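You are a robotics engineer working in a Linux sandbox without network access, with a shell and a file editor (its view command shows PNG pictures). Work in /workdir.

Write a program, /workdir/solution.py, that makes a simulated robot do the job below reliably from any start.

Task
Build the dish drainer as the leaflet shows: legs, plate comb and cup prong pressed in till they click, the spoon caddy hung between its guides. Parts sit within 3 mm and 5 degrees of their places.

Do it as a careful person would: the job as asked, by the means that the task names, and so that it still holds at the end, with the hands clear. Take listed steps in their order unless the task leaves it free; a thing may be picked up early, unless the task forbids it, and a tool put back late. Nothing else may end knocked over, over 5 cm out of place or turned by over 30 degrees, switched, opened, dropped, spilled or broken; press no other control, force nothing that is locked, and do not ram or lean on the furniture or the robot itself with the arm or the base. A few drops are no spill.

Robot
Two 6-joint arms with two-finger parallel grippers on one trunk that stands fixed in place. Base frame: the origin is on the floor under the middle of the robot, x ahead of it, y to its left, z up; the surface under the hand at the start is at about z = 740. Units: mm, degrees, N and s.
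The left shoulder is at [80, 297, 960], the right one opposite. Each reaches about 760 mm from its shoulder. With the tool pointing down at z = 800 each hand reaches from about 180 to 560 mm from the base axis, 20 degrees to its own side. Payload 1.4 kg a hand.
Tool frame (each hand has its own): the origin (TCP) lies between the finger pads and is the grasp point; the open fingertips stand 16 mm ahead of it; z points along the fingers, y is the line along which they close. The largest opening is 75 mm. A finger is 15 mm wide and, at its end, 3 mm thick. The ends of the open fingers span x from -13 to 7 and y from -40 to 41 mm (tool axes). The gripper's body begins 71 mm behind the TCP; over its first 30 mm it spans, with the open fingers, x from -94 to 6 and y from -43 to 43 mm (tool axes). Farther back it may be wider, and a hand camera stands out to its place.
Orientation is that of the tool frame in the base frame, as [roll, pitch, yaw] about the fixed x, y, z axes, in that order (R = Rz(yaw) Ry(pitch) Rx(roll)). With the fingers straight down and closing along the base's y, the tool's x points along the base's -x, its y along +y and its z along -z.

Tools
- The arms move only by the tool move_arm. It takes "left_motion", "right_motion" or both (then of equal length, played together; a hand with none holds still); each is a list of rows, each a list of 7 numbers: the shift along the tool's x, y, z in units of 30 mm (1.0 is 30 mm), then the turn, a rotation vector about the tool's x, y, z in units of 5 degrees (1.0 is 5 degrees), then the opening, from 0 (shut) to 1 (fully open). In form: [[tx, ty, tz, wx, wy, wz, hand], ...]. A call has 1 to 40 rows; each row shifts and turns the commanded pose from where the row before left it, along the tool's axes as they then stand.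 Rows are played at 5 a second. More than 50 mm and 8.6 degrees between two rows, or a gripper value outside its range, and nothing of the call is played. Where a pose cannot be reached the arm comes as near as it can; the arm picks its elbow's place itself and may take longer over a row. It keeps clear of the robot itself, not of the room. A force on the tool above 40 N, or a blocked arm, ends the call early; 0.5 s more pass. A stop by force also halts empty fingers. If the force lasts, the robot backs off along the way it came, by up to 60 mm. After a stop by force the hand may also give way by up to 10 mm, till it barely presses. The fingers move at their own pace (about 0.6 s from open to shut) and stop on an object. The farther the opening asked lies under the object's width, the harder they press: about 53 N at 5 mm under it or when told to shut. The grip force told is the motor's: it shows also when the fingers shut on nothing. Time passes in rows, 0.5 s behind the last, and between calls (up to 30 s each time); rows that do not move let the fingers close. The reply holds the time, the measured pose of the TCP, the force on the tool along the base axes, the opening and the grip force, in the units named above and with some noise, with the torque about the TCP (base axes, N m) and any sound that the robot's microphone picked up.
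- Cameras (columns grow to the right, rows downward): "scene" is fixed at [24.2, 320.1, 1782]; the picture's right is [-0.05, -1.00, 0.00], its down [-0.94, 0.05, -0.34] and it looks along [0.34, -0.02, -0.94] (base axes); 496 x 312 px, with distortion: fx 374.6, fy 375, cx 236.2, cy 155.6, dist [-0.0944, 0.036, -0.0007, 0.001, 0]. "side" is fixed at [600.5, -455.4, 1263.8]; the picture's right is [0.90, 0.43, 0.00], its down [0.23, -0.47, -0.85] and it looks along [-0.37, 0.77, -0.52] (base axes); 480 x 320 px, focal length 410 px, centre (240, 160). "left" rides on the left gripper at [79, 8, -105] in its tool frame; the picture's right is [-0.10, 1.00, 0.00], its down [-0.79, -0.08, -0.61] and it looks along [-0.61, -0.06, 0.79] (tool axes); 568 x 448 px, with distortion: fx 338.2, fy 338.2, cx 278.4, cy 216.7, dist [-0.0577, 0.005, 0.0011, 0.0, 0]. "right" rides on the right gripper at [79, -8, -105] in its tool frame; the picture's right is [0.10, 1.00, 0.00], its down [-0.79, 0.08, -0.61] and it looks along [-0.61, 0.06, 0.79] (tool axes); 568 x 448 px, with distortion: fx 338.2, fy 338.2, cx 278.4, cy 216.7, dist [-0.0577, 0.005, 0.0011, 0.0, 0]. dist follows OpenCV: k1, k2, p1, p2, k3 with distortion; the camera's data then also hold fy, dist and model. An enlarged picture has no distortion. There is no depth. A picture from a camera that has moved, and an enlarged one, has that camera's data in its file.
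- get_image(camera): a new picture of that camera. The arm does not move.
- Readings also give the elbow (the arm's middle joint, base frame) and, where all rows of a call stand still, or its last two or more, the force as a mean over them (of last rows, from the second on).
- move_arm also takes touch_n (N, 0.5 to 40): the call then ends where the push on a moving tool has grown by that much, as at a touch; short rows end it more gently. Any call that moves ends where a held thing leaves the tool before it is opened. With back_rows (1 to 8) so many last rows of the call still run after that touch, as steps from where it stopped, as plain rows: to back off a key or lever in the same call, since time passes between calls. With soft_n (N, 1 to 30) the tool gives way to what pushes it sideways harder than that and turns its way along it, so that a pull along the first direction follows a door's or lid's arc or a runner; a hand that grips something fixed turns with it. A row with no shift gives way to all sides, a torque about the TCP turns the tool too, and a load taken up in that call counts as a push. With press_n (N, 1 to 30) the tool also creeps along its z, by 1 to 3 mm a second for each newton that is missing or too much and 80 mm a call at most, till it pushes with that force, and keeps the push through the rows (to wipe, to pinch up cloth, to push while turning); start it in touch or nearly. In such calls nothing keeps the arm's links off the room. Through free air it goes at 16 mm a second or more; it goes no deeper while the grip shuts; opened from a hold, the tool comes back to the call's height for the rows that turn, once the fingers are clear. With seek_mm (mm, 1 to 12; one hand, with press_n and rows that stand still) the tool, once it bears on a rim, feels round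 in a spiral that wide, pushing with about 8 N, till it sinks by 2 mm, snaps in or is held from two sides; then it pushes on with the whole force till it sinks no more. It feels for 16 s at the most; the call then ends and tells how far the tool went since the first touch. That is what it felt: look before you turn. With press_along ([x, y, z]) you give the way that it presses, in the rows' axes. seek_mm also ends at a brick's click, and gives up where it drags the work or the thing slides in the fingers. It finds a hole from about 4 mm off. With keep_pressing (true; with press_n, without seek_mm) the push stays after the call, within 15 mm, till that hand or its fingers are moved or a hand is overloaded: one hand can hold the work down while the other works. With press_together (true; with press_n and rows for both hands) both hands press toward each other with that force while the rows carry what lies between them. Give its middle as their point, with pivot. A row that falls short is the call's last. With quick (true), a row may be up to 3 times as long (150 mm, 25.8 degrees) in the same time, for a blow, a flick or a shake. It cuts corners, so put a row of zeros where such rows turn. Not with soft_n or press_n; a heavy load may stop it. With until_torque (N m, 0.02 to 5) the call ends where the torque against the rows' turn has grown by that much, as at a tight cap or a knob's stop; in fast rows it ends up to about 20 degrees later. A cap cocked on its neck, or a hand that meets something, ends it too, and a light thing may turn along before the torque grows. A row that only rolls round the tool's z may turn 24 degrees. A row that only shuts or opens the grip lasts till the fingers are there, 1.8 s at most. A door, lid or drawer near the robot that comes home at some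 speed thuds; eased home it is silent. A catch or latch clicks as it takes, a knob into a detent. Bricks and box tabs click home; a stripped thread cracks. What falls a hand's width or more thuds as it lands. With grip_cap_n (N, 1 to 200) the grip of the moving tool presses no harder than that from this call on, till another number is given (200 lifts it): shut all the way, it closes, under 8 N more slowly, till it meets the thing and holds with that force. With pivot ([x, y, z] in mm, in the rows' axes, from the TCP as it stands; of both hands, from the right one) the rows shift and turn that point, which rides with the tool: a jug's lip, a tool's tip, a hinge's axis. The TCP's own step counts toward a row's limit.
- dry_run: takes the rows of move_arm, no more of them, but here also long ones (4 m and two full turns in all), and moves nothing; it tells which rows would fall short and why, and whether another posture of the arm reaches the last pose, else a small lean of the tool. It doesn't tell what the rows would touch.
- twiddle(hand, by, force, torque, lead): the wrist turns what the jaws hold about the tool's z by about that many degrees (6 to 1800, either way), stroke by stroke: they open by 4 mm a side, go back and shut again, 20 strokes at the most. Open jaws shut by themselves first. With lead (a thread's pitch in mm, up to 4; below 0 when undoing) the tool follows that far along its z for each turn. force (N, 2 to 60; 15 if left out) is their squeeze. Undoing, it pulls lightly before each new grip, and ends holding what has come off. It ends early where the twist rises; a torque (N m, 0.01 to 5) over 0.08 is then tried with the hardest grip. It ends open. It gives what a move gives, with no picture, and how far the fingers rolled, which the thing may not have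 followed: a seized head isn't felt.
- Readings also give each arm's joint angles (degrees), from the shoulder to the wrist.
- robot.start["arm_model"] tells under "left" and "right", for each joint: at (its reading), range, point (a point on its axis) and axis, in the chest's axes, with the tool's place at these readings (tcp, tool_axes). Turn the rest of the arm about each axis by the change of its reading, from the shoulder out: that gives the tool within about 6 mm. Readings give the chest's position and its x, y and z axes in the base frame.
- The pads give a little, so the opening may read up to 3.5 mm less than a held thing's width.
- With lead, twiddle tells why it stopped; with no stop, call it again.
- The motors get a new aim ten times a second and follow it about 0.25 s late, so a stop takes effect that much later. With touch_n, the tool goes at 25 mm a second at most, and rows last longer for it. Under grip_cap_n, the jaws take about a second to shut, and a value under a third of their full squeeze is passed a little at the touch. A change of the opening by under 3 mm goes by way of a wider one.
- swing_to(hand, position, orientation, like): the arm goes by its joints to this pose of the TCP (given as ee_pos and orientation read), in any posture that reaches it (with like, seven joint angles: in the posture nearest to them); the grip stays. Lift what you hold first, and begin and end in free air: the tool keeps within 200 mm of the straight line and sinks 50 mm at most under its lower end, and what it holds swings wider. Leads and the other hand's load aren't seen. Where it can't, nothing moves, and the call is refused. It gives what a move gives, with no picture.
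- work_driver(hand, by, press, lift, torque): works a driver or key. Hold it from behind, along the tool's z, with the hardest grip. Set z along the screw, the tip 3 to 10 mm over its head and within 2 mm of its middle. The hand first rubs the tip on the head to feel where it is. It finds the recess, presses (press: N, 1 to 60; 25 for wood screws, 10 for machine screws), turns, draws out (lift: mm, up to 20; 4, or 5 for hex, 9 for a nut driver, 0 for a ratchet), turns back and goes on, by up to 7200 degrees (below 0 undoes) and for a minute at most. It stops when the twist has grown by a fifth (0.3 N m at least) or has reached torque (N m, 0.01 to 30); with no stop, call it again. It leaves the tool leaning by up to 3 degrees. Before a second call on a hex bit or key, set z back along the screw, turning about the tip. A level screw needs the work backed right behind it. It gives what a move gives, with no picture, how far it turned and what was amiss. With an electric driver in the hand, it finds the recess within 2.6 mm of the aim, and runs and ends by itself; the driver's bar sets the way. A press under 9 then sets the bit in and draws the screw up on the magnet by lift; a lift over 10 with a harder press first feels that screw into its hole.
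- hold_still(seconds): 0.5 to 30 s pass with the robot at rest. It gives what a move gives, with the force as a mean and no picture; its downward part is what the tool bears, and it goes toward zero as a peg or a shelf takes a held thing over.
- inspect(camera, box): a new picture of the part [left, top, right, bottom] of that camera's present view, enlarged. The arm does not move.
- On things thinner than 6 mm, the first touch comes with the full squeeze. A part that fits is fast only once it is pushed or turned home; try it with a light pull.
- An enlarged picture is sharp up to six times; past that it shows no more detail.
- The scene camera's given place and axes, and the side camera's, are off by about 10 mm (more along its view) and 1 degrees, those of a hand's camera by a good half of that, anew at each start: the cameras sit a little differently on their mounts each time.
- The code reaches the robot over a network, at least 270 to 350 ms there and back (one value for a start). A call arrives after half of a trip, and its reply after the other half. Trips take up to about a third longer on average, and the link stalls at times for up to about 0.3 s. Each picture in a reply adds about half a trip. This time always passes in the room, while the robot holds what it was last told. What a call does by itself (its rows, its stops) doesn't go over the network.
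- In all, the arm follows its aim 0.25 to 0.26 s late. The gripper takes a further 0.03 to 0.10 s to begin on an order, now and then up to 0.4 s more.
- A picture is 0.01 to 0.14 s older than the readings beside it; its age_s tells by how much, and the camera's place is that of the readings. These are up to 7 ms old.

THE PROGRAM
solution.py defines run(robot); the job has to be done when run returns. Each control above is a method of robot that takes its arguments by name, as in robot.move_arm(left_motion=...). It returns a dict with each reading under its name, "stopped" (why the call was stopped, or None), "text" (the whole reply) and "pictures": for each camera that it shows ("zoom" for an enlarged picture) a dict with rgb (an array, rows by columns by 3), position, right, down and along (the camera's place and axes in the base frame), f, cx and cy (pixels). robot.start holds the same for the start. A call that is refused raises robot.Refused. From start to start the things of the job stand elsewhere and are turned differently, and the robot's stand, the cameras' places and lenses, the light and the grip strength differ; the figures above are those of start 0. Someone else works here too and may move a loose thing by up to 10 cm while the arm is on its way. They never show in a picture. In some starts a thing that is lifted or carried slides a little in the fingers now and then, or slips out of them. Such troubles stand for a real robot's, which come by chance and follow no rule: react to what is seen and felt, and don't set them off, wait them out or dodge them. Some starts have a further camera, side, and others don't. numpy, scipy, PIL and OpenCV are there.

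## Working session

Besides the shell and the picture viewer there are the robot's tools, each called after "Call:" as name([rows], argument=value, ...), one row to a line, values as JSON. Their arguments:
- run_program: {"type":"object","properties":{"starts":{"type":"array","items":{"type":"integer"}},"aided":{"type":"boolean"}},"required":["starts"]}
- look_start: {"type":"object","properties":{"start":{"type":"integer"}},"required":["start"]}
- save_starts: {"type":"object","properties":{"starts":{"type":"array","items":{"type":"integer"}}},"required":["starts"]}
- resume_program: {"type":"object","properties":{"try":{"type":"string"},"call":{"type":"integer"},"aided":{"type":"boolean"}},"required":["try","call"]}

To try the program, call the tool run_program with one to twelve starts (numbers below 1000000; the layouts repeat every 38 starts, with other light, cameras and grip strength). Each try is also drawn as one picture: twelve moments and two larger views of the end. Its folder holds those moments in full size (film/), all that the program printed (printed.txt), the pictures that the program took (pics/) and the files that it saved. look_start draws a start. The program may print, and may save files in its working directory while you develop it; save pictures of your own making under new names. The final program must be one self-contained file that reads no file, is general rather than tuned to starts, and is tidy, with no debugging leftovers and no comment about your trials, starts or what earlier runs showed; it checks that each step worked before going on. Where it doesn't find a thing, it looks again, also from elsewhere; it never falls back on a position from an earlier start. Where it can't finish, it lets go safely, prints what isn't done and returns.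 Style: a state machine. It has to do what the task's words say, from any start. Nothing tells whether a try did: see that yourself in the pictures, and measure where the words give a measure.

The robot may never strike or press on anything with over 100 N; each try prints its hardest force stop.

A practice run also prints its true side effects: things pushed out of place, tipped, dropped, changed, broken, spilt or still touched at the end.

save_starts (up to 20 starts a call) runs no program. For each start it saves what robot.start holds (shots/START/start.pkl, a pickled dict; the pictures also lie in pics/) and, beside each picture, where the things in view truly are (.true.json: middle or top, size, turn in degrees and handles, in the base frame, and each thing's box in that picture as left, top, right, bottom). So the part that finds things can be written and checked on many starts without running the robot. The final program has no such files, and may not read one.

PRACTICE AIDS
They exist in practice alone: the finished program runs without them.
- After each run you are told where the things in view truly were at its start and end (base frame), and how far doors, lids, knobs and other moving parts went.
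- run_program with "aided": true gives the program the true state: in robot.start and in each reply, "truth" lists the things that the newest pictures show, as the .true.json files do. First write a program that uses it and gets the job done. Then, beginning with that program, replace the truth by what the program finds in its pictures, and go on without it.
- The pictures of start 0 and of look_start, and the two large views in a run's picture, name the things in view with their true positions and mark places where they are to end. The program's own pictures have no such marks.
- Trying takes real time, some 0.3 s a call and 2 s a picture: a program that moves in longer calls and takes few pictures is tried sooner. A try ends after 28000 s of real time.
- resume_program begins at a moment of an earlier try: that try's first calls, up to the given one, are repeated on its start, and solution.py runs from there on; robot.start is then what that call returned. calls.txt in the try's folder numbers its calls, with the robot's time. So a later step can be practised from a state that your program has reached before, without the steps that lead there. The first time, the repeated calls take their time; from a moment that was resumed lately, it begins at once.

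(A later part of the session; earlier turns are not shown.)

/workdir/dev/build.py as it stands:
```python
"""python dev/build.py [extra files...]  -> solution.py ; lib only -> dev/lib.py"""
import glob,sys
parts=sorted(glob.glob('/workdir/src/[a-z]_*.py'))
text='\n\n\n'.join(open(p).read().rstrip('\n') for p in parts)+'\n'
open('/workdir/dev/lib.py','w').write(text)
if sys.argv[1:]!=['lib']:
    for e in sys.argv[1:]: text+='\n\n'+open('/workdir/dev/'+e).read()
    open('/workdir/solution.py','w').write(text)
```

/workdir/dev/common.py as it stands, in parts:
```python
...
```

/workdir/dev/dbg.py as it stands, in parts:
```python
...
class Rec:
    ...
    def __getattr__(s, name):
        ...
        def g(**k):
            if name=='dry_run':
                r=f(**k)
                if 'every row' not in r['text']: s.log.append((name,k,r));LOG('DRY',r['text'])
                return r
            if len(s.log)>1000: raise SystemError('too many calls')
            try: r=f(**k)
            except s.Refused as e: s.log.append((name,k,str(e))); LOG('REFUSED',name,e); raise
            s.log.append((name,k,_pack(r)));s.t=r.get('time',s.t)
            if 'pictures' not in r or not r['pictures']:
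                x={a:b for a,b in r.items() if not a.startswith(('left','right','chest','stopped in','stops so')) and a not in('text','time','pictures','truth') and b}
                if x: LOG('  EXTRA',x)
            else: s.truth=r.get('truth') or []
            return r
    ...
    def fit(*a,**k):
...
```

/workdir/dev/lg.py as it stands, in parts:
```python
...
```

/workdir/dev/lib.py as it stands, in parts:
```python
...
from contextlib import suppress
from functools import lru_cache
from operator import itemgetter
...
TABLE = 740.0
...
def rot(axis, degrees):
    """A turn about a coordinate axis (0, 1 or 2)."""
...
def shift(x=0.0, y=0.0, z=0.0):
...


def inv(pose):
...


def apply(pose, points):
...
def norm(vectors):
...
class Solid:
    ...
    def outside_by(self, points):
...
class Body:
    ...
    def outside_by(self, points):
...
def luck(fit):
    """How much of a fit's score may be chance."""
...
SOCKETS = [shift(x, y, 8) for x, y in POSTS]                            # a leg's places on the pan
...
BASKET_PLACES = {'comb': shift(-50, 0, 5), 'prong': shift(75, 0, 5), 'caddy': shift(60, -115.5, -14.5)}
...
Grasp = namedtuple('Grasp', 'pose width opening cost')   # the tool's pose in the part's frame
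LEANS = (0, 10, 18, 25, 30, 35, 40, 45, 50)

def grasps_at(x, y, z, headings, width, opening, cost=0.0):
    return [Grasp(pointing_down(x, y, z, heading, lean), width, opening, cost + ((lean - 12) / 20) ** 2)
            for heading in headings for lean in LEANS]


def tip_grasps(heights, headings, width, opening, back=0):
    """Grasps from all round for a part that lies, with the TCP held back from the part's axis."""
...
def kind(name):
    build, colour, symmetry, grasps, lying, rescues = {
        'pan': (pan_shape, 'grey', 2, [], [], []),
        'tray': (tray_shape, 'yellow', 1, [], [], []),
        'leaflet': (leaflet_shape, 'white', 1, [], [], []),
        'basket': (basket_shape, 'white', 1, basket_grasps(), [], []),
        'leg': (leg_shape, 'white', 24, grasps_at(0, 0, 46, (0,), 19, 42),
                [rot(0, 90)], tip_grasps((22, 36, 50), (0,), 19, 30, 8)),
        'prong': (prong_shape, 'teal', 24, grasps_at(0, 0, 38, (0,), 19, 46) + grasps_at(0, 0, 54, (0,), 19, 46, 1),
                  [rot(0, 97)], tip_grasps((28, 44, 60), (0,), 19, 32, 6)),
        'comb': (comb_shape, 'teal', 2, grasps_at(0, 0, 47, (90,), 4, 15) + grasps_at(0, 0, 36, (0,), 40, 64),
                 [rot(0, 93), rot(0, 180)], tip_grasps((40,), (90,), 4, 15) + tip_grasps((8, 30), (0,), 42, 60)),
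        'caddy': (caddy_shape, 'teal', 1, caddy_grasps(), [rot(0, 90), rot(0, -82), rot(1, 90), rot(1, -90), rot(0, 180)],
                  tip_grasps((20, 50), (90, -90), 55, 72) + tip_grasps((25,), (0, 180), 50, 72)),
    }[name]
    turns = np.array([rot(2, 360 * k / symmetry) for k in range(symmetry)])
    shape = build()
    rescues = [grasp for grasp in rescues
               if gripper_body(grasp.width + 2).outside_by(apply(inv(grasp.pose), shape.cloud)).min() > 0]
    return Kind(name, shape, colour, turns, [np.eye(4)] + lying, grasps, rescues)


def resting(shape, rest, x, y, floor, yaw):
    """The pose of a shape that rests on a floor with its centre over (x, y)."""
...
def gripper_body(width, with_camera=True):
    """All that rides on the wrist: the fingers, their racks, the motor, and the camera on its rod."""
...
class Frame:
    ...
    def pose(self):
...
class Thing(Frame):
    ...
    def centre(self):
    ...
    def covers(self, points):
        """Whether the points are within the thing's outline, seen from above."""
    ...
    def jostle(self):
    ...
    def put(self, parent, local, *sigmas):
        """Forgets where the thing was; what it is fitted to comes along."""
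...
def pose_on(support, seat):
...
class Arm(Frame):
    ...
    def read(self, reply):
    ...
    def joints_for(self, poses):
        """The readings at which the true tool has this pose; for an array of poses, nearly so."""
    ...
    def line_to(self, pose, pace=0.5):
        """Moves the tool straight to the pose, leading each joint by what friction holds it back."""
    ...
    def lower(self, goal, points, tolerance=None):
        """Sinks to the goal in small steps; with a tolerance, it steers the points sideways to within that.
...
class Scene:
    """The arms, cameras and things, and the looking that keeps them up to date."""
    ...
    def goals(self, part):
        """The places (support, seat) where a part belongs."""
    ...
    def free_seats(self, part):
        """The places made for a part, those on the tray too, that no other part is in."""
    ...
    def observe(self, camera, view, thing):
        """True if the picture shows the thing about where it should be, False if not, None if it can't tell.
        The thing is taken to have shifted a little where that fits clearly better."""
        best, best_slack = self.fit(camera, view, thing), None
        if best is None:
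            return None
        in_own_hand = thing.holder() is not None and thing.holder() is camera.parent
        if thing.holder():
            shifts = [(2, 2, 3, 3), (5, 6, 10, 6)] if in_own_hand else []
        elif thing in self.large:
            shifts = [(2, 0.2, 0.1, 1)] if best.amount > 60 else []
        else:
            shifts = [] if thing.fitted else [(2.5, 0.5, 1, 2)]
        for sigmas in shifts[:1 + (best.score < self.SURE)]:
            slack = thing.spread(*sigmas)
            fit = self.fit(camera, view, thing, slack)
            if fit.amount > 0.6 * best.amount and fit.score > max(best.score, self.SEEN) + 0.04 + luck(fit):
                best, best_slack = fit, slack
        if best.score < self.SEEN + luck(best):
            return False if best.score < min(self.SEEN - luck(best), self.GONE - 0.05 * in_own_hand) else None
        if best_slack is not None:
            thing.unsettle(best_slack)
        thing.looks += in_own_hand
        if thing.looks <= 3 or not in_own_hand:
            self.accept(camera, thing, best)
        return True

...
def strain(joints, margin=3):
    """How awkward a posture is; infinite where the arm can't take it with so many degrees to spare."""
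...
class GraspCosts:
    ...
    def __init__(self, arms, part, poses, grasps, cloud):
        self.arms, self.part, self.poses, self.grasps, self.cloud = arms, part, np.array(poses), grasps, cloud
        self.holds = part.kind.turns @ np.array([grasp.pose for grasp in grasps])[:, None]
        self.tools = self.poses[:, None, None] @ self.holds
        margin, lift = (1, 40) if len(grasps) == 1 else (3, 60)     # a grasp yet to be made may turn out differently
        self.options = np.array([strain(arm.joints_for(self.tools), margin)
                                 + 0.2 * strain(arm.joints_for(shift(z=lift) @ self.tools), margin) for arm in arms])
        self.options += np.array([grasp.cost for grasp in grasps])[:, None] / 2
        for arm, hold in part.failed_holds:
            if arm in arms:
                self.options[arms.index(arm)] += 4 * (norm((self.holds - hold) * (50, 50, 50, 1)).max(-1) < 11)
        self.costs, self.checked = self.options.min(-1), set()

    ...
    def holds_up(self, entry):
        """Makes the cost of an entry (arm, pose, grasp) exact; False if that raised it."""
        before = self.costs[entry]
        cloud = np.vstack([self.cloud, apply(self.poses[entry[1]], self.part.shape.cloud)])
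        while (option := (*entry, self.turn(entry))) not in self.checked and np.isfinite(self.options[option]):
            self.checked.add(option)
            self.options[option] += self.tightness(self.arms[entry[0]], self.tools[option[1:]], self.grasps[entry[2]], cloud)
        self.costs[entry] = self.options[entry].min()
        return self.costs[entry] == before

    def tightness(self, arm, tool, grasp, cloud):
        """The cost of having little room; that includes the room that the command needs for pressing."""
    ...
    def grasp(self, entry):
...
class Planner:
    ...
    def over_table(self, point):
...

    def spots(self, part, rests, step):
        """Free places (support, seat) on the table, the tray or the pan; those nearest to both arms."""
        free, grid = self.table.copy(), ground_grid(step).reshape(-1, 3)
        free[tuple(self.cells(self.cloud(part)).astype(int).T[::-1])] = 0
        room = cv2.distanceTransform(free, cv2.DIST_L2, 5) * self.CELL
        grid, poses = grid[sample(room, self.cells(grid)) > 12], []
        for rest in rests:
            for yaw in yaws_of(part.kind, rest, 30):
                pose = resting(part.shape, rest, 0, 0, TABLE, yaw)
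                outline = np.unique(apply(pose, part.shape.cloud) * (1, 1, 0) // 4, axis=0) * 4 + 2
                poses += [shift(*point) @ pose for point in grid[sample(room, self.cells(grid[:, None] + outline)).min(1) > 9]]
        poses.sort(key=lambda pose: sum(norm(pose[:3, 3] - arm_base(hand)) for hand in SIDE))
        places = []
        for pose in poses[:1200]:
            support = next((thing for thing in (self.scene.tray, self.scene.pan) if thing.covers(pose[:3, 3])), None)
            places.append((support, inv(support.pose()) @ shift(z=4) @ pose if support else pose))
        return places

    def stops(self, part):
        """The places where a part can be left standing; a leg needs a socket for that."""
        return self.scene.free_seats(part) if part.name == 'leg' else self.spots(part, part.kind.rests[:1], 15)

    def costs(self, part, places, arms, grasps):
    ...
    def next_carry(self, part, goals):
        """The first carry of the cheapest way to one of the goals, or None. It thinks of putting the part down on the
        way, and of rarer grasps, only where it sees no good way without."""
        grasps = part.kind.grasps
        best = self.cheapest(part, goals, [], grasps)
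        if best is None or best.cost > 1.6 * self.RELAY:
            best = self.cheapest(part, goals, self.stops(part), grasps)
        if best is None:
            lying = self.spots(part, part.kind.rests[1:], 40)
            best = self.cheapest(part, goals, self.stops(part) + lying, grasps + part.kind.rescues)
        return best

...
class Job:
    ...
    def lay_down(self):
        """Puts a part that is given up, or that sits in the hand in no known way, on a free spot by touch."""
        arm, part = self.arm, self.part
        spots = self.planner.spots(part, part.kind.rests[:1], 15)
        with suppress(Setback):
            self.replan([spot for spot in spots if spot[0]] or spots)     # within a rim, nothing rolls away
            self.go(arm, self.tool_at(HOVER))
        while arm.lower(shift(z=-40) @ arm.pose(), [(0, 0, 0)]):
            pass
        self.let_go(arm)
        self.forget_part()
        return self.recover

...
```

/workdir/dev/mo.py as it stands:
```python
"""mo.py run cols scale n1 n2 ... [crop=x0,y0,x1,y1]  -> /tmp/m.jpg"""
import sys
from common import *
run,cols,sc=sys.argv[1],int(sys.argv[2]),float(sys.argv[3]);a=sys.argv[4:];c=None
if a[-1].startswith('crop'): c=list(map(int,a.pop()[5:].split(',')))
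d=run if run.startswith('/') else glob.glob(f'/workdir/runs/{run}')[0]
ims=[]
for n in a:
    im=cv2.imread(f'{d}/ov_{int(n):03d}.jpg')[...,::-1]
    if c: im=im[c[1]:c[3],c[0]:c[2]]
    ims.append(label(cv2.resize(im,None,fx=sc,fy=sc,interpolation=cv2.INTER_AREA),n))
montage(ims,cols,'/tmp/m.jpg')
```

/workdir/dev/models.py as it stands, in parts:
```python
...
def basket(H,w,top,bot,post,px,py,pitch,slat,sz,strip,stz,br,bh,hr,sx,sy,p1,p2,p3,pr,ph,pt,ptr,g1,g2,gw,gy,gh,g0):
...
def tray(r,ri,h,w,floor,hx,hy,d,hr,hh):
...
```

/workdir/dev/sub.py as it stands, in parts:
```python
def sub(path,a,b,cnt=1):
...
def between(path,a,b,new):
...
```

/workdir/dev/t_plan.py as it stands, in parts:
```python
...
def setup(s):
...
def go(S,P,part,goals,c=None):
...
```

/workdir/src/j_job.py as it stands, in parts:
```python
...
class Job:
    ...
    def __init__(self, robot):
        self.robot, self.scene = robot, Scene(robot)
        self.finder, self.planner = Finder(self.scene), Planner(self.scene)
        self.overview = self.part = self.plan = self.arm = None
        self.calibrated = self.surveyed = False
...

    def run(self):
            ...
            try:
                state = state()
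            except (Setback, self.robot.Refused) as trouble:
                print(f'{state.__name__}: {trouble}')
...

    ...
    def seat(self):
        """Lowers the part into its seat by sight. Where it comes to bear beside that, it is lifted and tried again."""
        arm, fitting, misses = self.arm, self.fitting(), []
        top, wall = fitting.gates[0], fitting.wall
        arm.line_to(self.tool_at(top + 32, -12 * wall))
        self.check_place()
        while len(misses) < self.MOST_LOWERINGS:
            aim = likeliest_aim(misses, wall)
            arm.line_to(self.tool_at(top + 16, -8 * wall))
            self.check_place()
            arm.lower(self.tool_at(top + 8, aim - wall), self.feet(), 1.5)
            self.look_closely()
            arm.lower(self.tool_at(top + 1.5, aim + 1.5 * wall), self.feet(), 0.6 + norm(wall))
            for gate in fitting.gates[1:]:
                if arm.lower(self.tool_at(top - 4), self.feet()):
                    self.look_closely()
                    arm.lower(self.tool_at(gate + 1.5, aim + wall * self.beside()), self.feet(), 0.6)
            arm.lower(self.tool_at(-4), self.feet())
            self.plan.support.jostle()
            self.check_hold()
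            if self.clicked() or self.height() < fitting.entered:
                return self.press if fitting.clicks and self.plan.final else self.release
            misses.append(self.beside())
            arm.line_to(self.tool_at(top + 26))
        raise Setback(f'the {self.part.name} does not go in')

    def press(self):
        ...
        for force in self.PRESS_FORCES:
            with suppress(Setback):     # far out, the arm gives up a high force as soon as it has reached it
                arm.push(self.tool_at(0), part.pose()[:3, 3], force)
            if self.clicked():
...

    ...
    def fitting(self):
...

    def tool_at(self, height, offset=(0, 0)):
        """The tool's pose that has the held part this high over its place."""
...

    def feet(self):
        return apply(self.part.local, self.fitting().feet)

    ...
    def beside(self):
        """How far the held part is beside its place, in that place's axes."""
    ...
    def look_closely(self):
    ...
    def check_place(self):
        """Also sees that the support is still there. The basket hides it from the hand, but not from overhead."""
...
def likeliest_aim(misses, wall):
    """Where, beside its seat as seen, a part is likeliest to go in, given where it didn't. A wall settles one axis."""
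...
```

```bash
cd /workdir/dev; python mo.py 022_start69 3 0.42 510 521 547 557 571 574; python lg.py 022_start69 510 546 'XXX' n | cut -c1-150 | head -60
```

```text
[511] nudge [2.5 3.9 0. -0.2 -0. -0.1] went [0.7 3.6 -9.3] F [-3.9 -0.7 -1.1]
[512] nudge [2.1 1.9 0. -0. -0.2 0.1] went [0.6 1.3 0.4] F [-3.6 -1.9 -1.3]
[513] nudge [1.7 1.2 0. 0. -0.2 0.1] went [0.4 -0.3 -0.] F [-4.3 -1.3 -1.4]
[514] nudge [1.5 1.4 0. 0.1 -0.2 0.1] went [0.9 0.4 0.1] F [-3.8 -3.1 0.]
[515] nudge [1. 1.2 -2.5 0.1 -0.2 0.1] went [2.6 0.3 -2.3] F [-4.4 -1.9 -1.1]
[516] nudge [-0.4 1.1 -1.1 0.1 -0.2 0.1] went [0.2 0.1 0.] F [-1.1 -1.7 -0.2]
[517] nudge [-0.5 1. -1.1 0.1 -0.2 0.1] went [3.7 2.9 -0.9] F [2.5 -0.6 1.8]
[518] nudge [-2.5 -0.6 0. -0.1 0.1 0.] went [-0.3 0.1 -0.5] F [-1.8 -2.6 2.]
[519] nudge [-2.3 -0.6 0. -0.1 0.2 -0.] went [-0.2 0.2 0.7] F [3.4 -0.6 1.5]
[520] nudge [-2.2 -0.7 0. -0.1 0.3 -0.] went [-3. -1.1 -0.6] F [-3.3 -2.1 -0.6]
[520] lower True 1.5 miss [-1.1 -0.2 -0.7] max 1.1 rot [-0.5 0.9 -0.] F [-3.3 -2.1 -0.6] h 26.98
[522] nudge [1.9 3.6 0. -0.1 0.3 0.5] went [-3.6 2.7 0.1] F [-5.1 -1.9 -1.1]
[523] nudge [3.9 2.1 0. 0.2 -0. 0.4] went [0.9 0.6 -0.8] F [-4.7 -2.7 -0.8]
[524] nudge [3.4 1.8 0. 0.2 -0.1 0.3] went [3.1 1.6 -1.6] F [-6.7 -2.9 -1.]
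[525] nudge [1.7 0.9 -3.1 0.2 -0.2 0.2] went [0.4 0.5 0.2] F [-2.5 -2.4 0.4]
[526] nudge [1.5 0.6 -3.2 0.2 -0.1 0.2] went [1.2 1.8 -3.1] F [-4.3 -2.5 -0.1]
[527] nudge [0.8 -0.4 -1.4 0.2 -0.1 0.1] went [3.5 3.3 0.1] F [5.1 1.3 1.1]
[528] nudge [-1.1 -2.2 0. -0.1 0.1 -0.3] went [-0.1 0.3 -0.1] F [5.3 -0.2 3.1]
[529] nudge [-1. -2.4 0. -0.2 0.1 -0.4] went [-0.5 0.6 0.] F [4.2 0.4 1.7]
[530] nudge [-0.7 -2.7 0. -0.2 0.2 -0.3] went [0.3 -0.7 0.2] F [2.1 1.6 2.]
[531] nudge [-0.9 -2.3 0. -0.3 0.2 -0.3] went [-0.1 -0.6 0.3] F [6.5 2.5 2.1]
[532] nudge [-0.8 -2. 0. -0.3 0.3 -0.2] went [-0.7 -1. -0.4] F [4.7 1.9 1.3]
[533] nudge [-0.5 -1.4 -1.5 -0.2 0.2 -0.1] went [-0.8 -1. 0.3] F [3.3 1.2 1.1]
[534] nudge [-0. -0.9 -1.6 -0.3 0.2 -0.1] went [-0.1 0. -0.3] F [0.6 0.4 1.2]
[535] nudge [0. -0.9 -1.5 -0.3 0.2 -0.1] went [0.1 -0.3 0.1] F [0.7 -0.1 1.5]
[536] nudge [-0. -0.8 -1.5 -0.2 0.2 -0.] went [0. -0. 0.6] F [4.9 1.8 2.5]
[537] nudge [-0. -0.7 -1.9 -0.3 0.2 -0.] went [-2.8 -3.8 -0.9] F [-3.5 0.4 -0.8]
[538] nudge [1.5 1.4 0. -0. 0. -0.1] went [0.5 0.7 0.3] F [-1.9 -0.6 0.5]
[539] nudge [1.2 1. -1.5 -0. 0. -0.] went [0.2 0.1 -0.] F [-3.2 -0.6 0.2]
[540] nudge [1.2 0.9 -1.5 -0. -0. 0.] went [1.2 0.3 -0.1] F [-4. -1.5 0.5]
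[541] nudge [0.5 0.8 -1.5 -0. -0. -0.] went [0.8 1.2 -0.4] F [-5.7 -1.7 0.7]
[541] lower False 1.6 miss [0.1 0.2 -2.1] max 0.26 rot [-0. -0. -0.] F [-5.7 -1.7 0.7] h 21.56
[542] nudge [0. 0. -3.5 0. 0. 0.] went [0. 0.4 0.1] F [-1.9 -1.3 2.]
[543] nudge [0. 0. -3.5 0. 0. 0.] went [0.2 0.2 -0.] F [-0.3 -0.8 3.7]
[544] nudge [0. 0. -3.5 0. 0. 0.] went [0.4 1.4 0.1] F [-0.1 -0.8 4.4]
[544] lower False None miss [-0.8 -3.3 -7.7] max 3.45 rot [-0.5 0.2 -0.1] F [-0.1 -0.8 4.4] h 21.77
[545] nudge [0. 0. -3.5 0. 0. 0.] went [1.6 2. -0.2] F [1.6 -0.5 4.5]
[546] nudge [0. 0. -3.5 0. 0. 0.] went [1.2 1.8 -0.4] F [1.2 0. 5.4]
[546] lower False None miss [-3.6 -7.2 -25.2] max 8.2 rot [-1.7 1.2 -0.6] F [1.2 0. 5.4] h 21.51
```

View /tmp/m.jpg

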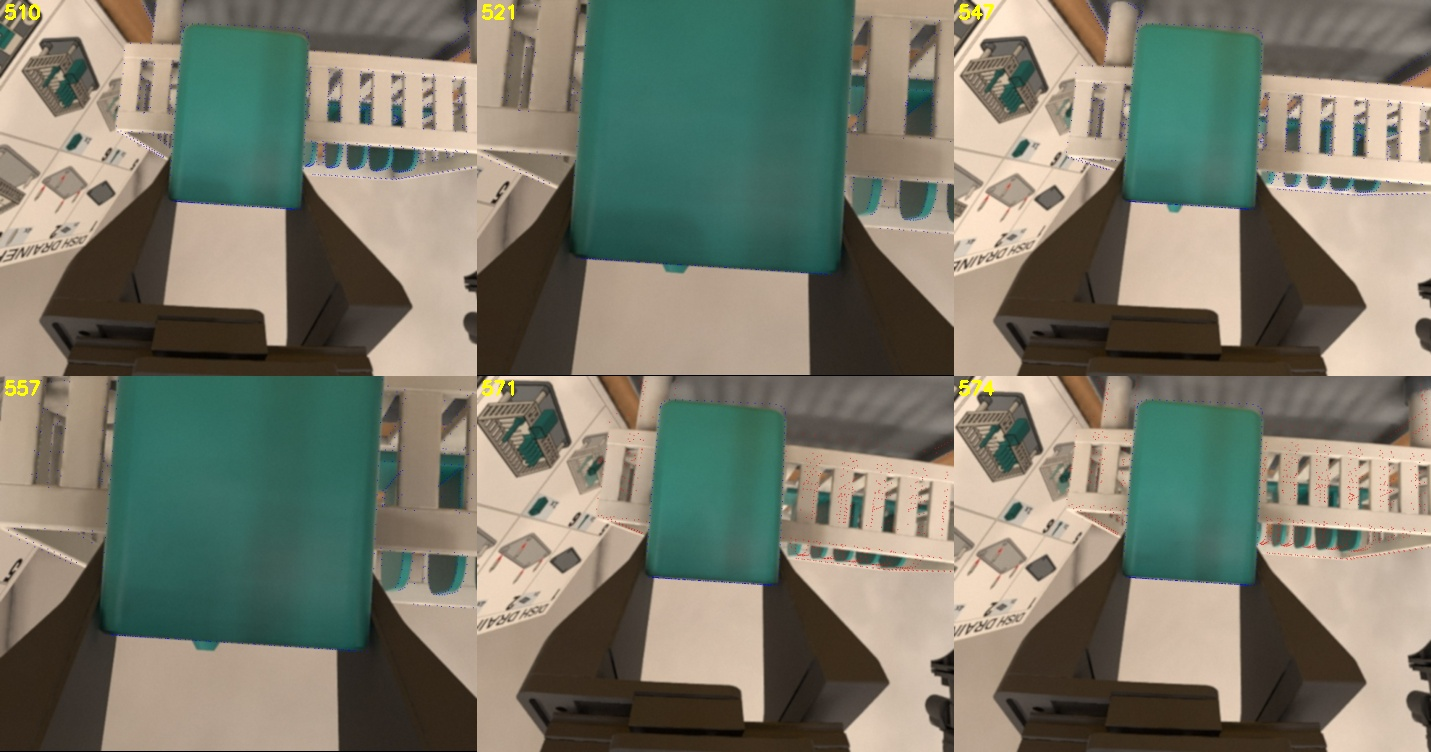

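```bash
cd /workdir/dev; cat > t_sur.py <<'E'
from t_plan import *
for s in map(int,sys.argv[1:]) if sys.argv[1:] else range(38):
    S,P=setup(s)
    for l,g in zip(S.legs,SOCKETS): l.put(S.pan,g,1,1,1,1);l.fitted=True
    out=[]
    for sup,seat in S.goals(S.basket):
        c=P.next_carry(S.basket,[(sup,seat)])
        out.append('bas %4.1f%s '%(c.cost,' ' if c.final else '_')+' '.join('%4.1f'%P.costs(l,[(sup,seat@BASKET_PLACES[l.name])],S.arms,l.kind.grasps).costs.min() for l in S.inserts) if c else 'none')
    print(s,S.pan.pose()[:2,3].round(),' | '.join(out))
E
export OPENBLAS_NUM_THREADS=1; time python t_sur.py
```

```text
0 [364. 339.] bas  1.8   0.2  0.0  0.1 | bas  2.4   0.0  0.0  0.1
1 [405. 130.] bas  1.0   0.3  0.0  0.9 | bas  2.2   0.2  0.0  0.4
2 [465. 219.] bas 12.5   0.2  0.1  1.7 | bas  1.2   0.2  0.0  0.4
3 [530. 148.] bas  2.3   0.1  0.2  0.1 | bas 11.0_  0.3  0.0  1.1
4 [459. 126.] bas 11.3_  0.0  0.2  0.7 | bas  0.2   0.1  0.0  0.4
5 [482. 348.] bas  2.2   0.0  0.0  0.4 | bas 11.7_  0.0  0.0  0.0
6 [442. 344.] bas  2.3   0.1  0.0  0.0 | bas  3.2   0.0  0.0  0.3
7 [439. 301.] none | bas  0.6   0.1  0.0  0.5
8 [489. 192.] bas  2.5   0.0  0.1  0.2 | bas  4.1   0.1  0.0  0.4
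9 [544. 108.] bas  1.9   1.2  0.0  0.4 | bas  6.3   0.4  0.8  2.2
10 [529. 318.] bas 12.9_  0.2  0.0  0.4 | bas  1.1   0.0  0.4  1.0
11 [462. 125.] bas 11.1_  0.3  0.1  1.3 | bas  0.1   0.3  0.0  0.4
12 [515. 173.] bas  2.4   0.7  0.0  0.5 | bas 12.1_  0.3  0.2  3.4
13 [460. 111.] bas  1.1   0.0  0.0  0.3 | bas 10.8_  0.2  0.0  0.5
14 [437. 177.] bas  0.8   0.1  0.0  0.4 | bas  5.6   0.2  0.0  1.2
15 [456. 202.] bas  1.7   0.0  0.0  0.3 | bas  3.0   0.0  0.0  0.0
16 [409. 160.] bas  1.8   0.2  0.0  0.4 | bas  1.9   0.4  0.0  0.8
17 [367. 231.] bas  2.0   0.1  0.0  0.4 | bas  1.4   0.1  0.0  0.6
18 [533. 177.] bas  3.1   0.3  0.0  0.4 | bas  1.5   0.0  0.5  1.3
19 [486. 262.] bas  0.1   0.1  0.0  0.4 | bas 11.2_  0.1  0.1  0.9
20 [412. 269.] bas  1.6   0.0  0.0  0.1 | bas  1.7   0.0  0.0  0.1
21 [406. 260.] bas  1.1   0.2  0.0  0.0 | bas  2.5   0.0  0.0  0.3
22 [371. 229.] bas  0.7   0.0  0.0  0.5 | bas  2.5   0.0  0.0  0.4
23 [436. 112.] bas  4.0   0.0  0.1  0.4 | bas  0.3   0.1  0.0  0.4
24 [510.  93.] bas  2.1   0.1  0.5  1.6 | bas  3.2   0.6  0.0  0.4
25 [521. 324.] bas 10.4   0.0  0.0  1.4 | bas  2.8   0.2  0.0  0.1
26 [408. 247.] bas  2.6   0.0  0.0  0.1 | bas  2.3   0.1  0.0  0.0
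27 [537. 301.] bas  1.3   0.3  0.0  0.6 | bas 13.2_  0.0  0.4  0.6
28 [412. 170.] bas 12.8   0.1  0.0  0.0 | bas  5.3   0.0  0.0  0.1
29 [459. 144.] bas 11.0_  0.1  0.0  0.4 | bas  0.0   0.0  0.1  0.8
30 [426. 273.] bas  0.9   0.0  0.0  0.4 | bas 11.3_  0.0  0.0  0.6
31 [530. 116.] bas  0.2   0.0  0.7  2.1 | bas 13.4_  0.5  0.0  0.4
32 [413. 199.] bas 11.8   0.0  0.0  0.6 | bas  0.2   0.0  0.0  0.4
33 [452. 183.] bas  0.1   0.0  0.0  0.4 | bas 11.0_  0.0  0.0  0.5
34 [450. 172.] bas  0.4   0.1  0.0  1.0 | bas  5.3   0.1  0.0  0.4
35 [523. 184.] bas 12.2_  0.3  0.0  0.8 | bas  1.0   0.1  0.4  0.5
36 [464. 159.] bas  2.3   0.0  0.0  0.2 | bas  1.5   0.1  0.0  0.3
37 [516. 236.] bas  1.6   0.2  0.0  0.6 | bas  2.3   0.1  0.2  0.5
real	0m40.980s
user	0m37.052s
sys	0m5.156s
```

```bash
cd /workdir/dev; cat sub.py; cat > /tmp/e1.py <<'E'
from sub import *
sub('d_parts','LEANS = (0, 10, 18, 25, 30, 35, 40, 45, 50)','LEANS = (0, 10, 18, 25, 30, 35, 40, 45, 50, 55, 60)')
sub('d_parts','cost + ((lean - 12) / 20) ** 2)','cost + ((lean - 12) / 20) ** 2 + (lean / 42) ** 6)')
sub('d_parts',"tip_grasps((22, 36, 50), (0,), 19, 30, 8)","tip_grasps((22, 36, 50), (0,), 19, 26, 8)")
between('i_plan','''        self.tools = self.poses[:, None, None] @ self.holds''','''        self.options += np.array([grasp.cost''','''        margin, lift = (1, 40) if len(grasps) == 1 else (3, 60)     # a grasp yet to be made may turn out differently
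        batches = (self.poses[k:k + 50, None, None] @ self.holds for k in range(0, len(poses), 50))
        self.options = np.hstack([[strain(arm.joints_for(tools), margin)
                                   + 0.2 * strain(arm.joints_for(shift(z=lift) @ tools), margin) for arm in arms]
                                  for tools in batches])
''')
sub('i_plan','''        before = self.costs[entry]
        cloud = np.vstack([self.cloud, apply(self.poses[entry[1]], self.part.shape.cloud)])
''','''        before, arm, pose = self.costs[entry], self.arms[entry[0]], self.poses[entry[1]]
        cloud = np.vstack([self.cloud, apply(pose, self.part.shape.cloud)])
''')
sub('i_plan','''self.tightness(self.arms[entry[0]], self.tools[option[1:]], self.grasps[entry[2]], cloud)''','''self.tightness(arm, pose @ self.holds[option[2:]], self.grasps[entry[2]], cloud)''')
sub('i_plan','''def spots(self, part, rests, step):
        """Free places (support, seat) on the table, the tray or the pan; those nearest to both arms."""''','''def spots(self, part, rests, step=15, most=1200):
        """Free places (support, seat) on the table, the tray or the pan; those nearest to both arms."""''')
sub('i_plan','self.spots(part, part.kind.rests[:1], 15)','self.spots(part, part.kind.rests[:1])')
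sub('i_plan','self.spots(part, part.kind.rests[1:], 40)','self.spots(part, part.kind.rests[1:], 50, 250)')
sub('j_job','self.planner.spots(part, part.kind.rests[:1], 15)','self.planner.spots(part, part.kind.rests[:1])')
E
PYTHONPATH=. python /tmp/e1.py; python build.py lib
cat > t_res.py <<'E'
"""rescue planning for random lying parts"""
from t_plan import *
import resource
rng=np.random.default_rng(int(sys.argv[2]) if sys.argv[2:] else 0)
for i in range(int(sys.argv[3]) if sys.argv[3:] else 10):
    s=int(rng.integers(38));S,P=setup(s);n=sys.argv[1]
    for l,g in zip(S.legs[n=='leg':],SOCKETS): l.put(S.pan,g,1,1,1,1);l.fitted=True
    part=S.legs[0] if n=='leg' else getattr(S,n)
    if n!='leg':
        go(S,P,S.basket,S.goals(S.basket))
        for o in S.inserts[:S.inserts.index(part)]: o.put(*S.goals(o)[0],1,1,1,1);o.fitted=True
    while True:
        a=rng.random()**2;c=(1-a)*part.centre()+a*S.pan.centre()+rng.normal(0,45,3)
        fl=S.basket.pose()[2,3]+5 if S.basket.covers(c) else 744 if S.tray.covers(c) or S.pan.covers(c) else 740
        k=1+rng.integers(len(part.kind.rests)-1);pose=resting(part.shape,part.kind.rests[k],*c[:2],fl,rng.uniform(0,360))
        cl=P.cloud(part);gap=part.shape.outside_by(apply(inv(pose),cl[cl[:,2]>fl+1])).min()
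        if gap>0 and P.over_table(c): break
    part.put(None,pose,1,1,1,1);t=time.time()
    print(s,c[:2].round(),fl,'rest',k,'gap %.0f'%gap,go(S,P,part,[g for g in S.free_seats(part) if g[0] is not S.tray]),'%.0fs'%(time.time()-t),resource.getrusage(0).ru_maxrss//1000,'MB',flush=True)
E
export OPENBLAS_NUM_THREADS=1; timeout 500 python t_res.py leg 0 14 & timeout 500 python t_res.py prong 1 12 > /tmp/p.txt; wait; cat /tmp/p.txt
```

```text
def sub(path,a,b,cnt=1):
    path=path if path.startswith('/') else '/workdir/src/'+path
    s=open(path).read(); assert a in s,(path,a); assert cnt!=1 or s.count(a)==1,(path,a,s.count(a)); open(path,'w').write(s.replace(a,b))
def between(path,a,b,new):
    path='/workdir/src/'+path;s=open(path).read();i=s.index(a);j=s.index(b,i) if b else len(s);open(path,'w').write(s[:i]+new+s[j:])
32 [372. 177.] 744 rest 1 gap 43 leg l22/19@pan l8/19 318s 2684 MB
24 [ 629. -116.] 744 rest 1 gap 5 leg NONE!! 10s 2713 MB
12 [547.  43.] 740 rest 1 gap 7 leg NONE!! 13s 2724 MB
9 [485. -33.] 740 rest 1 gap 12 leg NONE!! 12s 2735 MB
35 [617.  43.] 740 rest 1 gap 5 leg NONE!! 11s 2745 MB
3 [608.  95.] 744 rest 1 gap 3 leg NONE!! 11s 2756 MB
31 [ 568. -138.] 744 rest 1 gap 16 leg r33/19@tray r8/19 30s 2767 MB
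36 [ 453. -100.] 744 rest 1 gap 15 leg r9/19 9s 2767 MB
24 [482.  80.] 744 rest 1 gap 40 leg r10/19 9s 2767 MB
16 [448. 144.] 744 rest 1 gap 35 leg l12/19 10s 2767 MB
8 [ 413. -101.] 744 rest 1 gap 3 leg l25/19@pan l8/19 54s 2767 MB
8 [506.  99.] 744 rest 1 gap 8 leg l10/19 8s 2767 MBTraceback (most recent call last):
  File "/tmp/e1.py", line 2, in <module>
    sub('d_parts','LEANS = (0, 10, 18, 25, 30, 35, 40, 45, 50)','LEANS = (0, 10, 18, 25, 30, 35, 40, 45, 50, 55, 60)')
    ~~~^^^^^^^^^^^^^^^^^^^^^^^^^^^^^^^^^^^^^^^^^^^^^^^^^^^^^^^^^^^^^^^^^^^^^^^^^^^^^^^^^^^^^^^^^^^^^^^^^^^^^^^^^^^^^^^
  File "/workdir/dev/sub.py", line 3, in sub
    s=open(path).read(); assert a in s,(path,a); assert cnt!=1 or s.count(a)==1,(path,a,s.count(a)); open(path,'w').write(s.replace(a,b))
      ~~~~^^^^^^
FileNotFoundError: [Errno 2] No such file or directory: '/workdir/src/d_parts'
bash: 16673 Killed                     timeout 500 python t_res.py prong 1 12 > /tmp/p.txt
```

```bash
cd /workdir/dev; cat > sub.py <<'E'
def P(p): return p if p.startswith('/') else '/workdir/src/'+p+('' if p.endswith('.py') else '.py')
def sub(path,a,b,cnt=1):
    path=P(path);s=open(path).read(); assert a in s,(path,a); assert cnt!=1 or s.count(a)==1,(path,a,s.count(a)); open(path,'w').write(s.replace(a,b))
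def between(path,a,b,new):
    path=P(path);s=open(path).read();i=s.index(a);j=s.index(b,i) if b else len(s);open(path,'w').write(s[:i]+new+s[j:])
E
PYTHONPATH=. python /tmp/e1.py; PYTHONPATH=. python -c "
from sub import *
sub('i_plan','poses[:1200]','poses[:most]')"; python build.py lib
export OPENBLAS_NUM_THREADS=1; timeout 400 python t_res.py leg 0 20 & timeout 400 python t_res.py prong 1 12 > /tmp/p.txt; wait; cat /tmp/p.txt
```

```text
32 [372. 177.] 744 rest 1 gap 43 leg l27/19@pan l10/19 47s 235 MB
24 [ 629. -116.] 744 rest 1 gap 5 leg NONE!! 4s 246 MB
12 [547.  43.] 740 rest 1 gap 7 leg NONE!! 5s 255 MB
9 [485. -33.] 740 rest 1 gap 12 leg NONE!! 4s 268 MB
35 [617.  43.] 740 rest 1 gap 5 leg NONE!! 5s 278 MB
3 [608.  95.] 744 rest 1 gap 3 leg NONE!! 5s 287 MB
31 [ 568. -138.] 744 rest 1 gap 16 leg r51/19@pan l28/19@pan l11/19 46s 298 MB
36 [ 453. -100.] 744 rest 1 gap 15 leg r10/19 3s 298 MB
24 [482.  80.] 744 rest 1 gap 40 leg r12/19 2s 298 MB
16 [448. 144.] 744 rest 1 gap 35 leg l13/19 5s 298 MB
8 [ 413. -101.] 744 rest 1 gap 3 leg l28/19@pan l10/19 36s 298 MB
8 [506.  99.] 744 rest 1 gap 8 leg l11/19 3s 298 MB
18 [513.  29.] 740 rest 1 gap 16 leg NONE!! 5s 298 MB
37 [460.  39.] 740 rest 1 gap 29 leg l29/19@pan l9/19 12s 298 MB
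10 [542. 244.] 744 rest 1 gap 7 leg l28/19@pan l10/19 14s 298 MB
33 [358.  94.] 740 rest 1 gap 2 leg l29/19@pan l10/19 20s 298 MB
31 [ 502. -165.] 744 rest 1 gap 1 leg NONE!! 5s 298 MB
6 [477. 296.] 744 rest 1 gap 25 leg l26/19@pan l9/19 43s 298 MB
26 [410.  64.] 740 rest 1 gap 17 leg r44/19@tray r20/19@tray l0/19 26s 298 MB
27 [588. 147.] 740 rest 1 gap 10 leg NONE!! 5s 298 MB
17 [424. 124.] 740 rest 1 gap 2 pro NONE!! 12s 262 MB
19 [ 546. -140.] 744 rest 1 gap 27 pro r19/19@table l0/19 14s 278 MB
2 [ 589. -250.] 744 rest 1 gap 11 pro r28/19@tray r10/19 78s 289 MB
10 [624. -24.] 744 rest 1 gap 14 pro l32/19@tray l17/19@table l1/19 41s 292 MB
17 [458.  17.] 744 rest 1 gap 6 pro r24/19@tray r10/19 126s 299 MB
29 [464.  97.] 817.0 rest 1 gap 8 pro l37/19@table l16/19 58s 306 MB
33 [ 539. -190.] 744 rest 1 gap 10 pro r23/19@tray r9/19 46s 316 MB
31 [ 564. -224.] 744 rest 1 gap 5 pro r33/19@tray r12/19 22s 326 MB
```

```bash
cd /workdir/dev; cat > /tmp/e2.py <<'E'
from sub import *
sub('i_plan','exact; False if that raised it."""','exact; False if that raised it notably."""')
sub('i_plan','return self.costs[entry] == before','return self.costs[entry] <= 1.2 * before')
between('j_job','''        arm, fitting, misses = self.arm''','''            self.plan.support.jostle()''','''        arm, fitting, misses = self.arm, self.fitting(), []
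        top, wall = fitting.gates[0], fitting.wall
        over = partial(self.tool_at, tip=3 * norm(wall))
        arm.line_to(over(top + 32, -12 * wall))
        self.check_place()
        while len(misses) < self.MOST_LOWERINGS:
            aim = likeliest_aim(misses, wall)
            arm.line_to(over(top + 16, -8 * wall))
            self.check_place()
            arm.lower(over(top + 8, aim - 2 * wall), self.feet(), 1.5)
            self.look_closely()
            arm.lower(over(top + 1.5, aim + 1.5 * wall), self.feet(), 0.6 + norm(wall))
            for gate in fitting.gates[1:]:
                if not arm.lower(over(top - 4), self.feet()):
                    break
                self.look_closely()
                arm.lower(over(gate + 1.5, aim + wall * self.beside()), self.feet(), 0.6)
            else:
                arm.lower(over(-4), self.feet())
''')
sub('j_job','arm.line_to(self.tool_at(top + 26))','arm.line_to(over(top + 26, -4 * wall))')
between('j_job','''    def tool_at(''','''    def feet(''','''    def tool_at(self, height, offset=(0, 0), tip=0.0):
        """The tool's pose that has the held part this high over its place, with its foot tipped away from the wall."""
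        pivot = shift(*np.mean(self.fitting().feet, axis=0))
        place = pose_on(self.plan.support, self.plan.seat) @ shift(*offset) @ pivot @ rot(0, -tip) @ inv(pivot)
        return shift(z=height) @ place @ inv(self.part.local)

''')
sub('a_geometry','import lru_cache','import lru_cache, partial')
sub('j_job','with suppress(Setback):     # far out, the arm gives up a high force as soon as it has reached it','with suppress(*self.troubles):      # far out, the arm gives up a high force as soon as it has reached it')
sub('j_job','with suppress(Setback):\n','with suppress(*self.troubles):\n')
sub('j_job','except (Setback, self.robot.Refused) as trouble','except self.troubles as trouble')
sub('j_job','self.robot, self.scene = robot, Scene(robot)','self.scene, self.troubles = Scene(robot), (Setback, robot.Refused)')
E
PYTHONPATH=. python /tmp/e2.py; sed -i 's/len(s.log)>1000/len(s.log)>1500/' dbg.py; python build.py dbg.py; grep -n "self.robot" ../src/j_job.py
export OPENBLAS_NUM_THREADS=1; timeout 200 python t_res.py leg 0 8 & timeout 200 python t_res.py prong 1 6 > /tmp/p.txt; wait; cat /tmp/p.txt; python lg.py 022_start68 440 520 'caddy' | tail -48 | cut -c1-130
```

```text
32 [372. 177.] 744 rest 1 gap 43 leg l27/19@pan l10/19 51s 235 MB
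24 [ 629. -116.] 744 rest 1 gap 5 leg NONE!! 4s 247 MB
12 [547.  43.] 740 rest 1 gap 7 leg NONE!! 5s 256 MB
9 [485. -33.] 740 rest 1 gap 12 leg NONE!! 5s 268 MB
35 [617.  43.] 740 rest 1 gap 5 leg NONE!! 5s 279 MB
3 [608.  95.] 744 rest 1 gap 3 leg NONE!! 5s 288 MB
31 [ 568. -138.] 744 rest 1 gap 16 leg r51/19@pan l28/19@pan l11/19 43s 298 MB
36 [ 453. -100.] 744 rest 1 gap 15 leg r10/19 4s 298 MB
17 [424. 124.] 740 rest 1 gap 2 pro NONE!! 11s 262 MB
19 [ 546. -140.] 744 rest 1 gap 27 pro r19/19@table l0/19 15s 278 MB
2 [ 589. -250.] 744 rest 1 gap 11 pro r28/19@tray r10/19 76s 289 MB
10 [624. -24.] 744 rest 1 gap 14 pro l32/19@tray l17/19@table l1/19 40s 293 MB
[448] see left caddy* ok 0.47/129 0.43/129 0.54/127 [-0. -0.1 -0.1 -0.1 0.2 0.3] T [-9.1 -14.6 0.1]
[448] STATE seat caddy t=1034
[450] see left caddy* ok 0.43/129 0.40/131 0.38/132 [0. -0.1 0. -0. -0. -0.1] T [-9.6 -14.8 0.4]
[452] see left caddy* ok 0.48/131 0.42/129 0.43/129 T [-9.4 -15.3 0.2]
[455] lower True 1.5 miss [1.6 -0.1 -0.3] max 1.64 rot [-0.2 -0.3 0.1] F [0.4 -0.6 0.1] h 26.48
[456] see left caddy* ok 0.56/99 0.58/98 T [-10.1 -16.7 0.3]
[458] lower True 1.6 miss [-0.4 0.4 -0.3] max 0.6 rot [-0.1 0. -0.] F [0.5 -0.2 0.2] h 19.81
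[460] lower True None miss [-0.7 -1.8 -0.6] max 1.97 rot [-0.1 0. -0.2] F [0.7 -0.7 0.4] h 14.64
[461] see left caddy* ok 0.52/95 0.50/93 0.64/65 [ 0.1 -21. -5.6 -20.4 0.5 0.8] T [-10.3 -22. -9.9]
[461] lower True 0.6 miss [0.3 -0.1 12.1] max 0.39 rot [19.3 -6.2 -1.1] F [0.7 -0.7 0.4] h -4.31
[461] lower True None miss [0.3 0.2 0.6] max 0.59 rot [19.3 -6.2 -1.1] F [0.7 -0.7 0.4] h -4.31
[462] see left caddy* ok 0.31/94 0.45/117 0.48/131 [-1.4 5.4 0. 0.1 0.1 5.3] T [-11.1 -17. -11.7]
[462] STATE release caddy t=1059
[462] height -5.13
[463] push 1 miss [0.7 -0.3 4.2] F [0.5 0.1 -0.1]
[464] width 14.0 [1.9 -1.1 -0.]
[466] see left caddy ok 0.47/136 0.52/135 [2.6 0.9 0.6 2.5 0.1 -4.7] T [-10.2 -18.7 1.]
[466] STATE choose caddy t=1071
[466] PLAN caddy left 0.76 lean 10.0 [-5. -23.5 67.] w 2.5 True [442.3 130.9 797.5]
[466] STATE approach caddy t=1071
[468] see left caddy ok 0.44/171 0.55/169 [1.5 3.1 -1.1 1.6 -1.6 -1.] T [-9.7 -16.6 -0.]
[470] see left caddy ok 0.50/174 0.53/175 [-0.1 0.3 0.3 0.4 -0.1 0.] T [-9.8 -16.5 0.2]
[472] see left caddy ok 0.48/170 0.50/168 [-0.2 0.2 0.2 0.2 0.1 -0.] T [-10. -16.5 0.3]
[479] lower True 1.2 miss [0.3 -0.2 0.9] max 0.35 rot [-0.2 -0.2 0.] F [-2.8 2. -0.2] h
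[479] STATE grip caddy t=1101
[480] width 2.0 [-0.6 0.3 -0.1]
[482] see left caddy* ok 0.56/152 0.56/152 [1. -0.2 0.5 0.1 -0.9 -0.4] T [-8.3 -16.4 1.]
[482] STATE carry caddy t=1107
[482] PLAN caddy left 0.21 lean 8.86 [-5. -23.1 66.] w 2 True [441.3 131.6 797.4]
[484] see left caddy* ok 0.63/152 0.55/152 [-0. 0. 0.1 0. -0. -0.] T [-9.3 -18.5 1.2]
[484] STATE seat caddy t=1111
[486] see left caddy* ok 0.59/152 0.51/152 [0. -0. 0. 0. -0. 0.] T [-8.9 -18. 1.7]
[488] see left caddy* ok 0.61/152 0.54/152 T [-9.2 -17.6 0.2]
[492] lower True 1.5 miss [0. -0.4 -0.1] max 0.42 rot [-0. -0.2 -0.1] F [0.9 -0.8 -0.3] h 26.19
[493] see left caddy* ok 0.61/154 0.53/155 T [-9.5 -16.3 1.]
[498] lower True 1.6 miss [0.7 1.3 1.2] max 1.54 rot [0.5 -0.2 0.2] F [-0.9 -0.8 0.] h 18.33
[503] lower True None miss [-0.4 -0.1 -0.6] max 0.45 rot [0.6 -0.1 0.2] F [0.6 -1.1 0.5] h 14.64
[504] see left caddy* ok 0.59/150 0.51/152 T [-8.9 -16.8 0.8]
[507] lower True 0.6 miss [-0.2 0.2 -0.3] max 0.29 rot [0.7 -0.2 0.1] F [-0.4 -0.5 -0.6] h 7.84
[511] lower False None miss [-1.2 0.9 -4.9] max 1.49 rot [0.6 -0.1 0.1] F [-0.2 -0.5 4.1] h 0.92
[512] see left caddy* ok 0.59/140 0.51/141 T [-10. -17.7 0.]
[512] STATE release caddy t=1162
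[512] height 1.23
[513] push 1 miss [-0. 0. -0.] F [1.8 -0.3 2.1]
[514] width 14.0 [1.4 -0.6 0.8]
[516] see left caddy ok 0.55/171 0.59/172 [0.9 0.5 -0.4 0.4 -0.3 0.2] T [-9.7 -17.1 -0.5]
[516] STATE choose caddy t=1173
[516] STATE survey caddy t=1173
```

```bash
cd /workdir/dev; cat > /tmp/e3.py <<'E'
from sub import *
sub('g_scene','''            if fit.amount > 0.6 * best.amount and fit.score > max(best.score, self.SEEN) + 0.04 + luck(fit):''','''            still_shown = min(1.1 * fit.amount / (best.amount + 1), 1)
            if fit.score * still_shown > max(best.score, self.SEEN) + 0.04 + luck(fit):''')
sub('i_plan','''        self.options += np.array([grasp.cost for grasp in grasps])[:, None] / 2
''','''        for k, grasp in enumerate(grasps):
            upward = (self.poses[:, None] @ self.holds[k])[..., 2, :]
            lowest = (upward[..., :3] @ gripper_body(grasp.opening).corners.T).min(-1) + upward[..., 3]
            self.options[:, :, k] += np.where(lowest > TABLE, grasp.cost / 2, np.inf)
''')
E
PYTHONPATH=. python /tmp/e3.py; python build.py dbg.py
export OPENBLAS_NUM_THREADS=1; timeout 200 python -m cProfile -s cumtime t_res.py leg 0 1 | head -32 | cut -c1-120 & timeout 200 python t_res.py prong 1 6 > /tmp/p.txt; wait; cat /tmp/p.txt
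```

```text
32 [372. 177.] 744 rest 1 gap 43 leg l27/19@pan l10/19 9s 235 MB
         4375166 function calls (4358218 primitive calls) in 10.530 seconds

   Ordered by: cumulative time

   ncalls  tottime  percall  cumtime  percall filename:lineno(function)
    398/1    0.003    0.000   10.537   10.537 {built-in method builtins.exec}
        1    0.001    0.001   10.537   10.537 t_res.py:1(<module>)
        1    0.000    0.000    9.070    9.070 t_plan.py:12(go)
        2    0.001    0.000    9.070    4.535 lib.py:1408(next_carry)
        6    0.295    0.049    8.953    1.492 lib.py:1420(cheapest)
     1607    0.455    0.000    5.227    0.003 lib.py:853(joints_for)
     1868    0.036    0.000    4.392    0.002 lib.py:1318(holds_up)
     1519    0.023    0.000    4.285    0.003 lib.py:1328(tightness)
       12    0.000    0.000    4.128    0.344 lib.py:1398(costs)
       12    0.426    0.036    4.124    0.344 lib.py:1298(__init__)
     1611    2.388    0.001    2.703    0.002 lib.py:116(solve_joints)
     7113    0.033    0.000    2.553    0.000 {built-in method builtins.sum}
     3128    0.029    0.000    2.039    0.001 lib.py:831(error_causes)
     3128    0.009    0.000    1.947    0.001 lib.py:142(weight_torques)
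    16721    0.199    0.000    1.653    0.000 lib.py:135(joint_torques)
    18768    0.028    0.000    1.605    0.000 lib.py:144(<genexpr>)
       57    0.003    0.000    1.183    0.021 __init__.py:1(<module>)
     5843    0.081    0.000    1.128    0.000 lib.py:1288(trunk_gap)
    10054    0.291    0.000    0.965    0.000 lib.py:104(link_frames)
     8100    0.036    0.000    0.956    0.000 lib.py:218(outside_by)
        1    0.000    0.000    0.952    0.952 t_plan.py:3(setup)
44355/43995    0.679    0.000    0.903    0.000 lib.py:165(outside_by)
    16913    0.254    0.000    0.882    0.000 numeric.py:1556(cross)
        1    0.000    0.000    0.757    0.757 lib.py:981(__init__)
       11    0.000    0.000    0.737    0.067 lib.py:718(__init__)
        8    0.002    0.000    0.736    0.092 lib.py:585(kind)
17 [424. 124.] 740 rest 1 gap 2 pro NONE!! 9s 262 MB
19 [ 546. -140.] 744 rest 1 gap 27 pro r19/19@table l0/19 11s 279 MB
2 [ 589. -250.] 744 rest 1 gap 11 pro r28/19@tray r10/19 19s 290 MB
10 [624. -24.] 744 rest 1 gap 14 pro l32/19@tray l17/19@table l1/19 18s 301 MB
17 [458.  17.] 744 rest 1 gap 6 pro r24/19@tray r10/19 17s 307 MB
29 [464.  97.] 817.0 rest 1 gap 8 pro l37/19@table l16/19 20s 321 MB
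```

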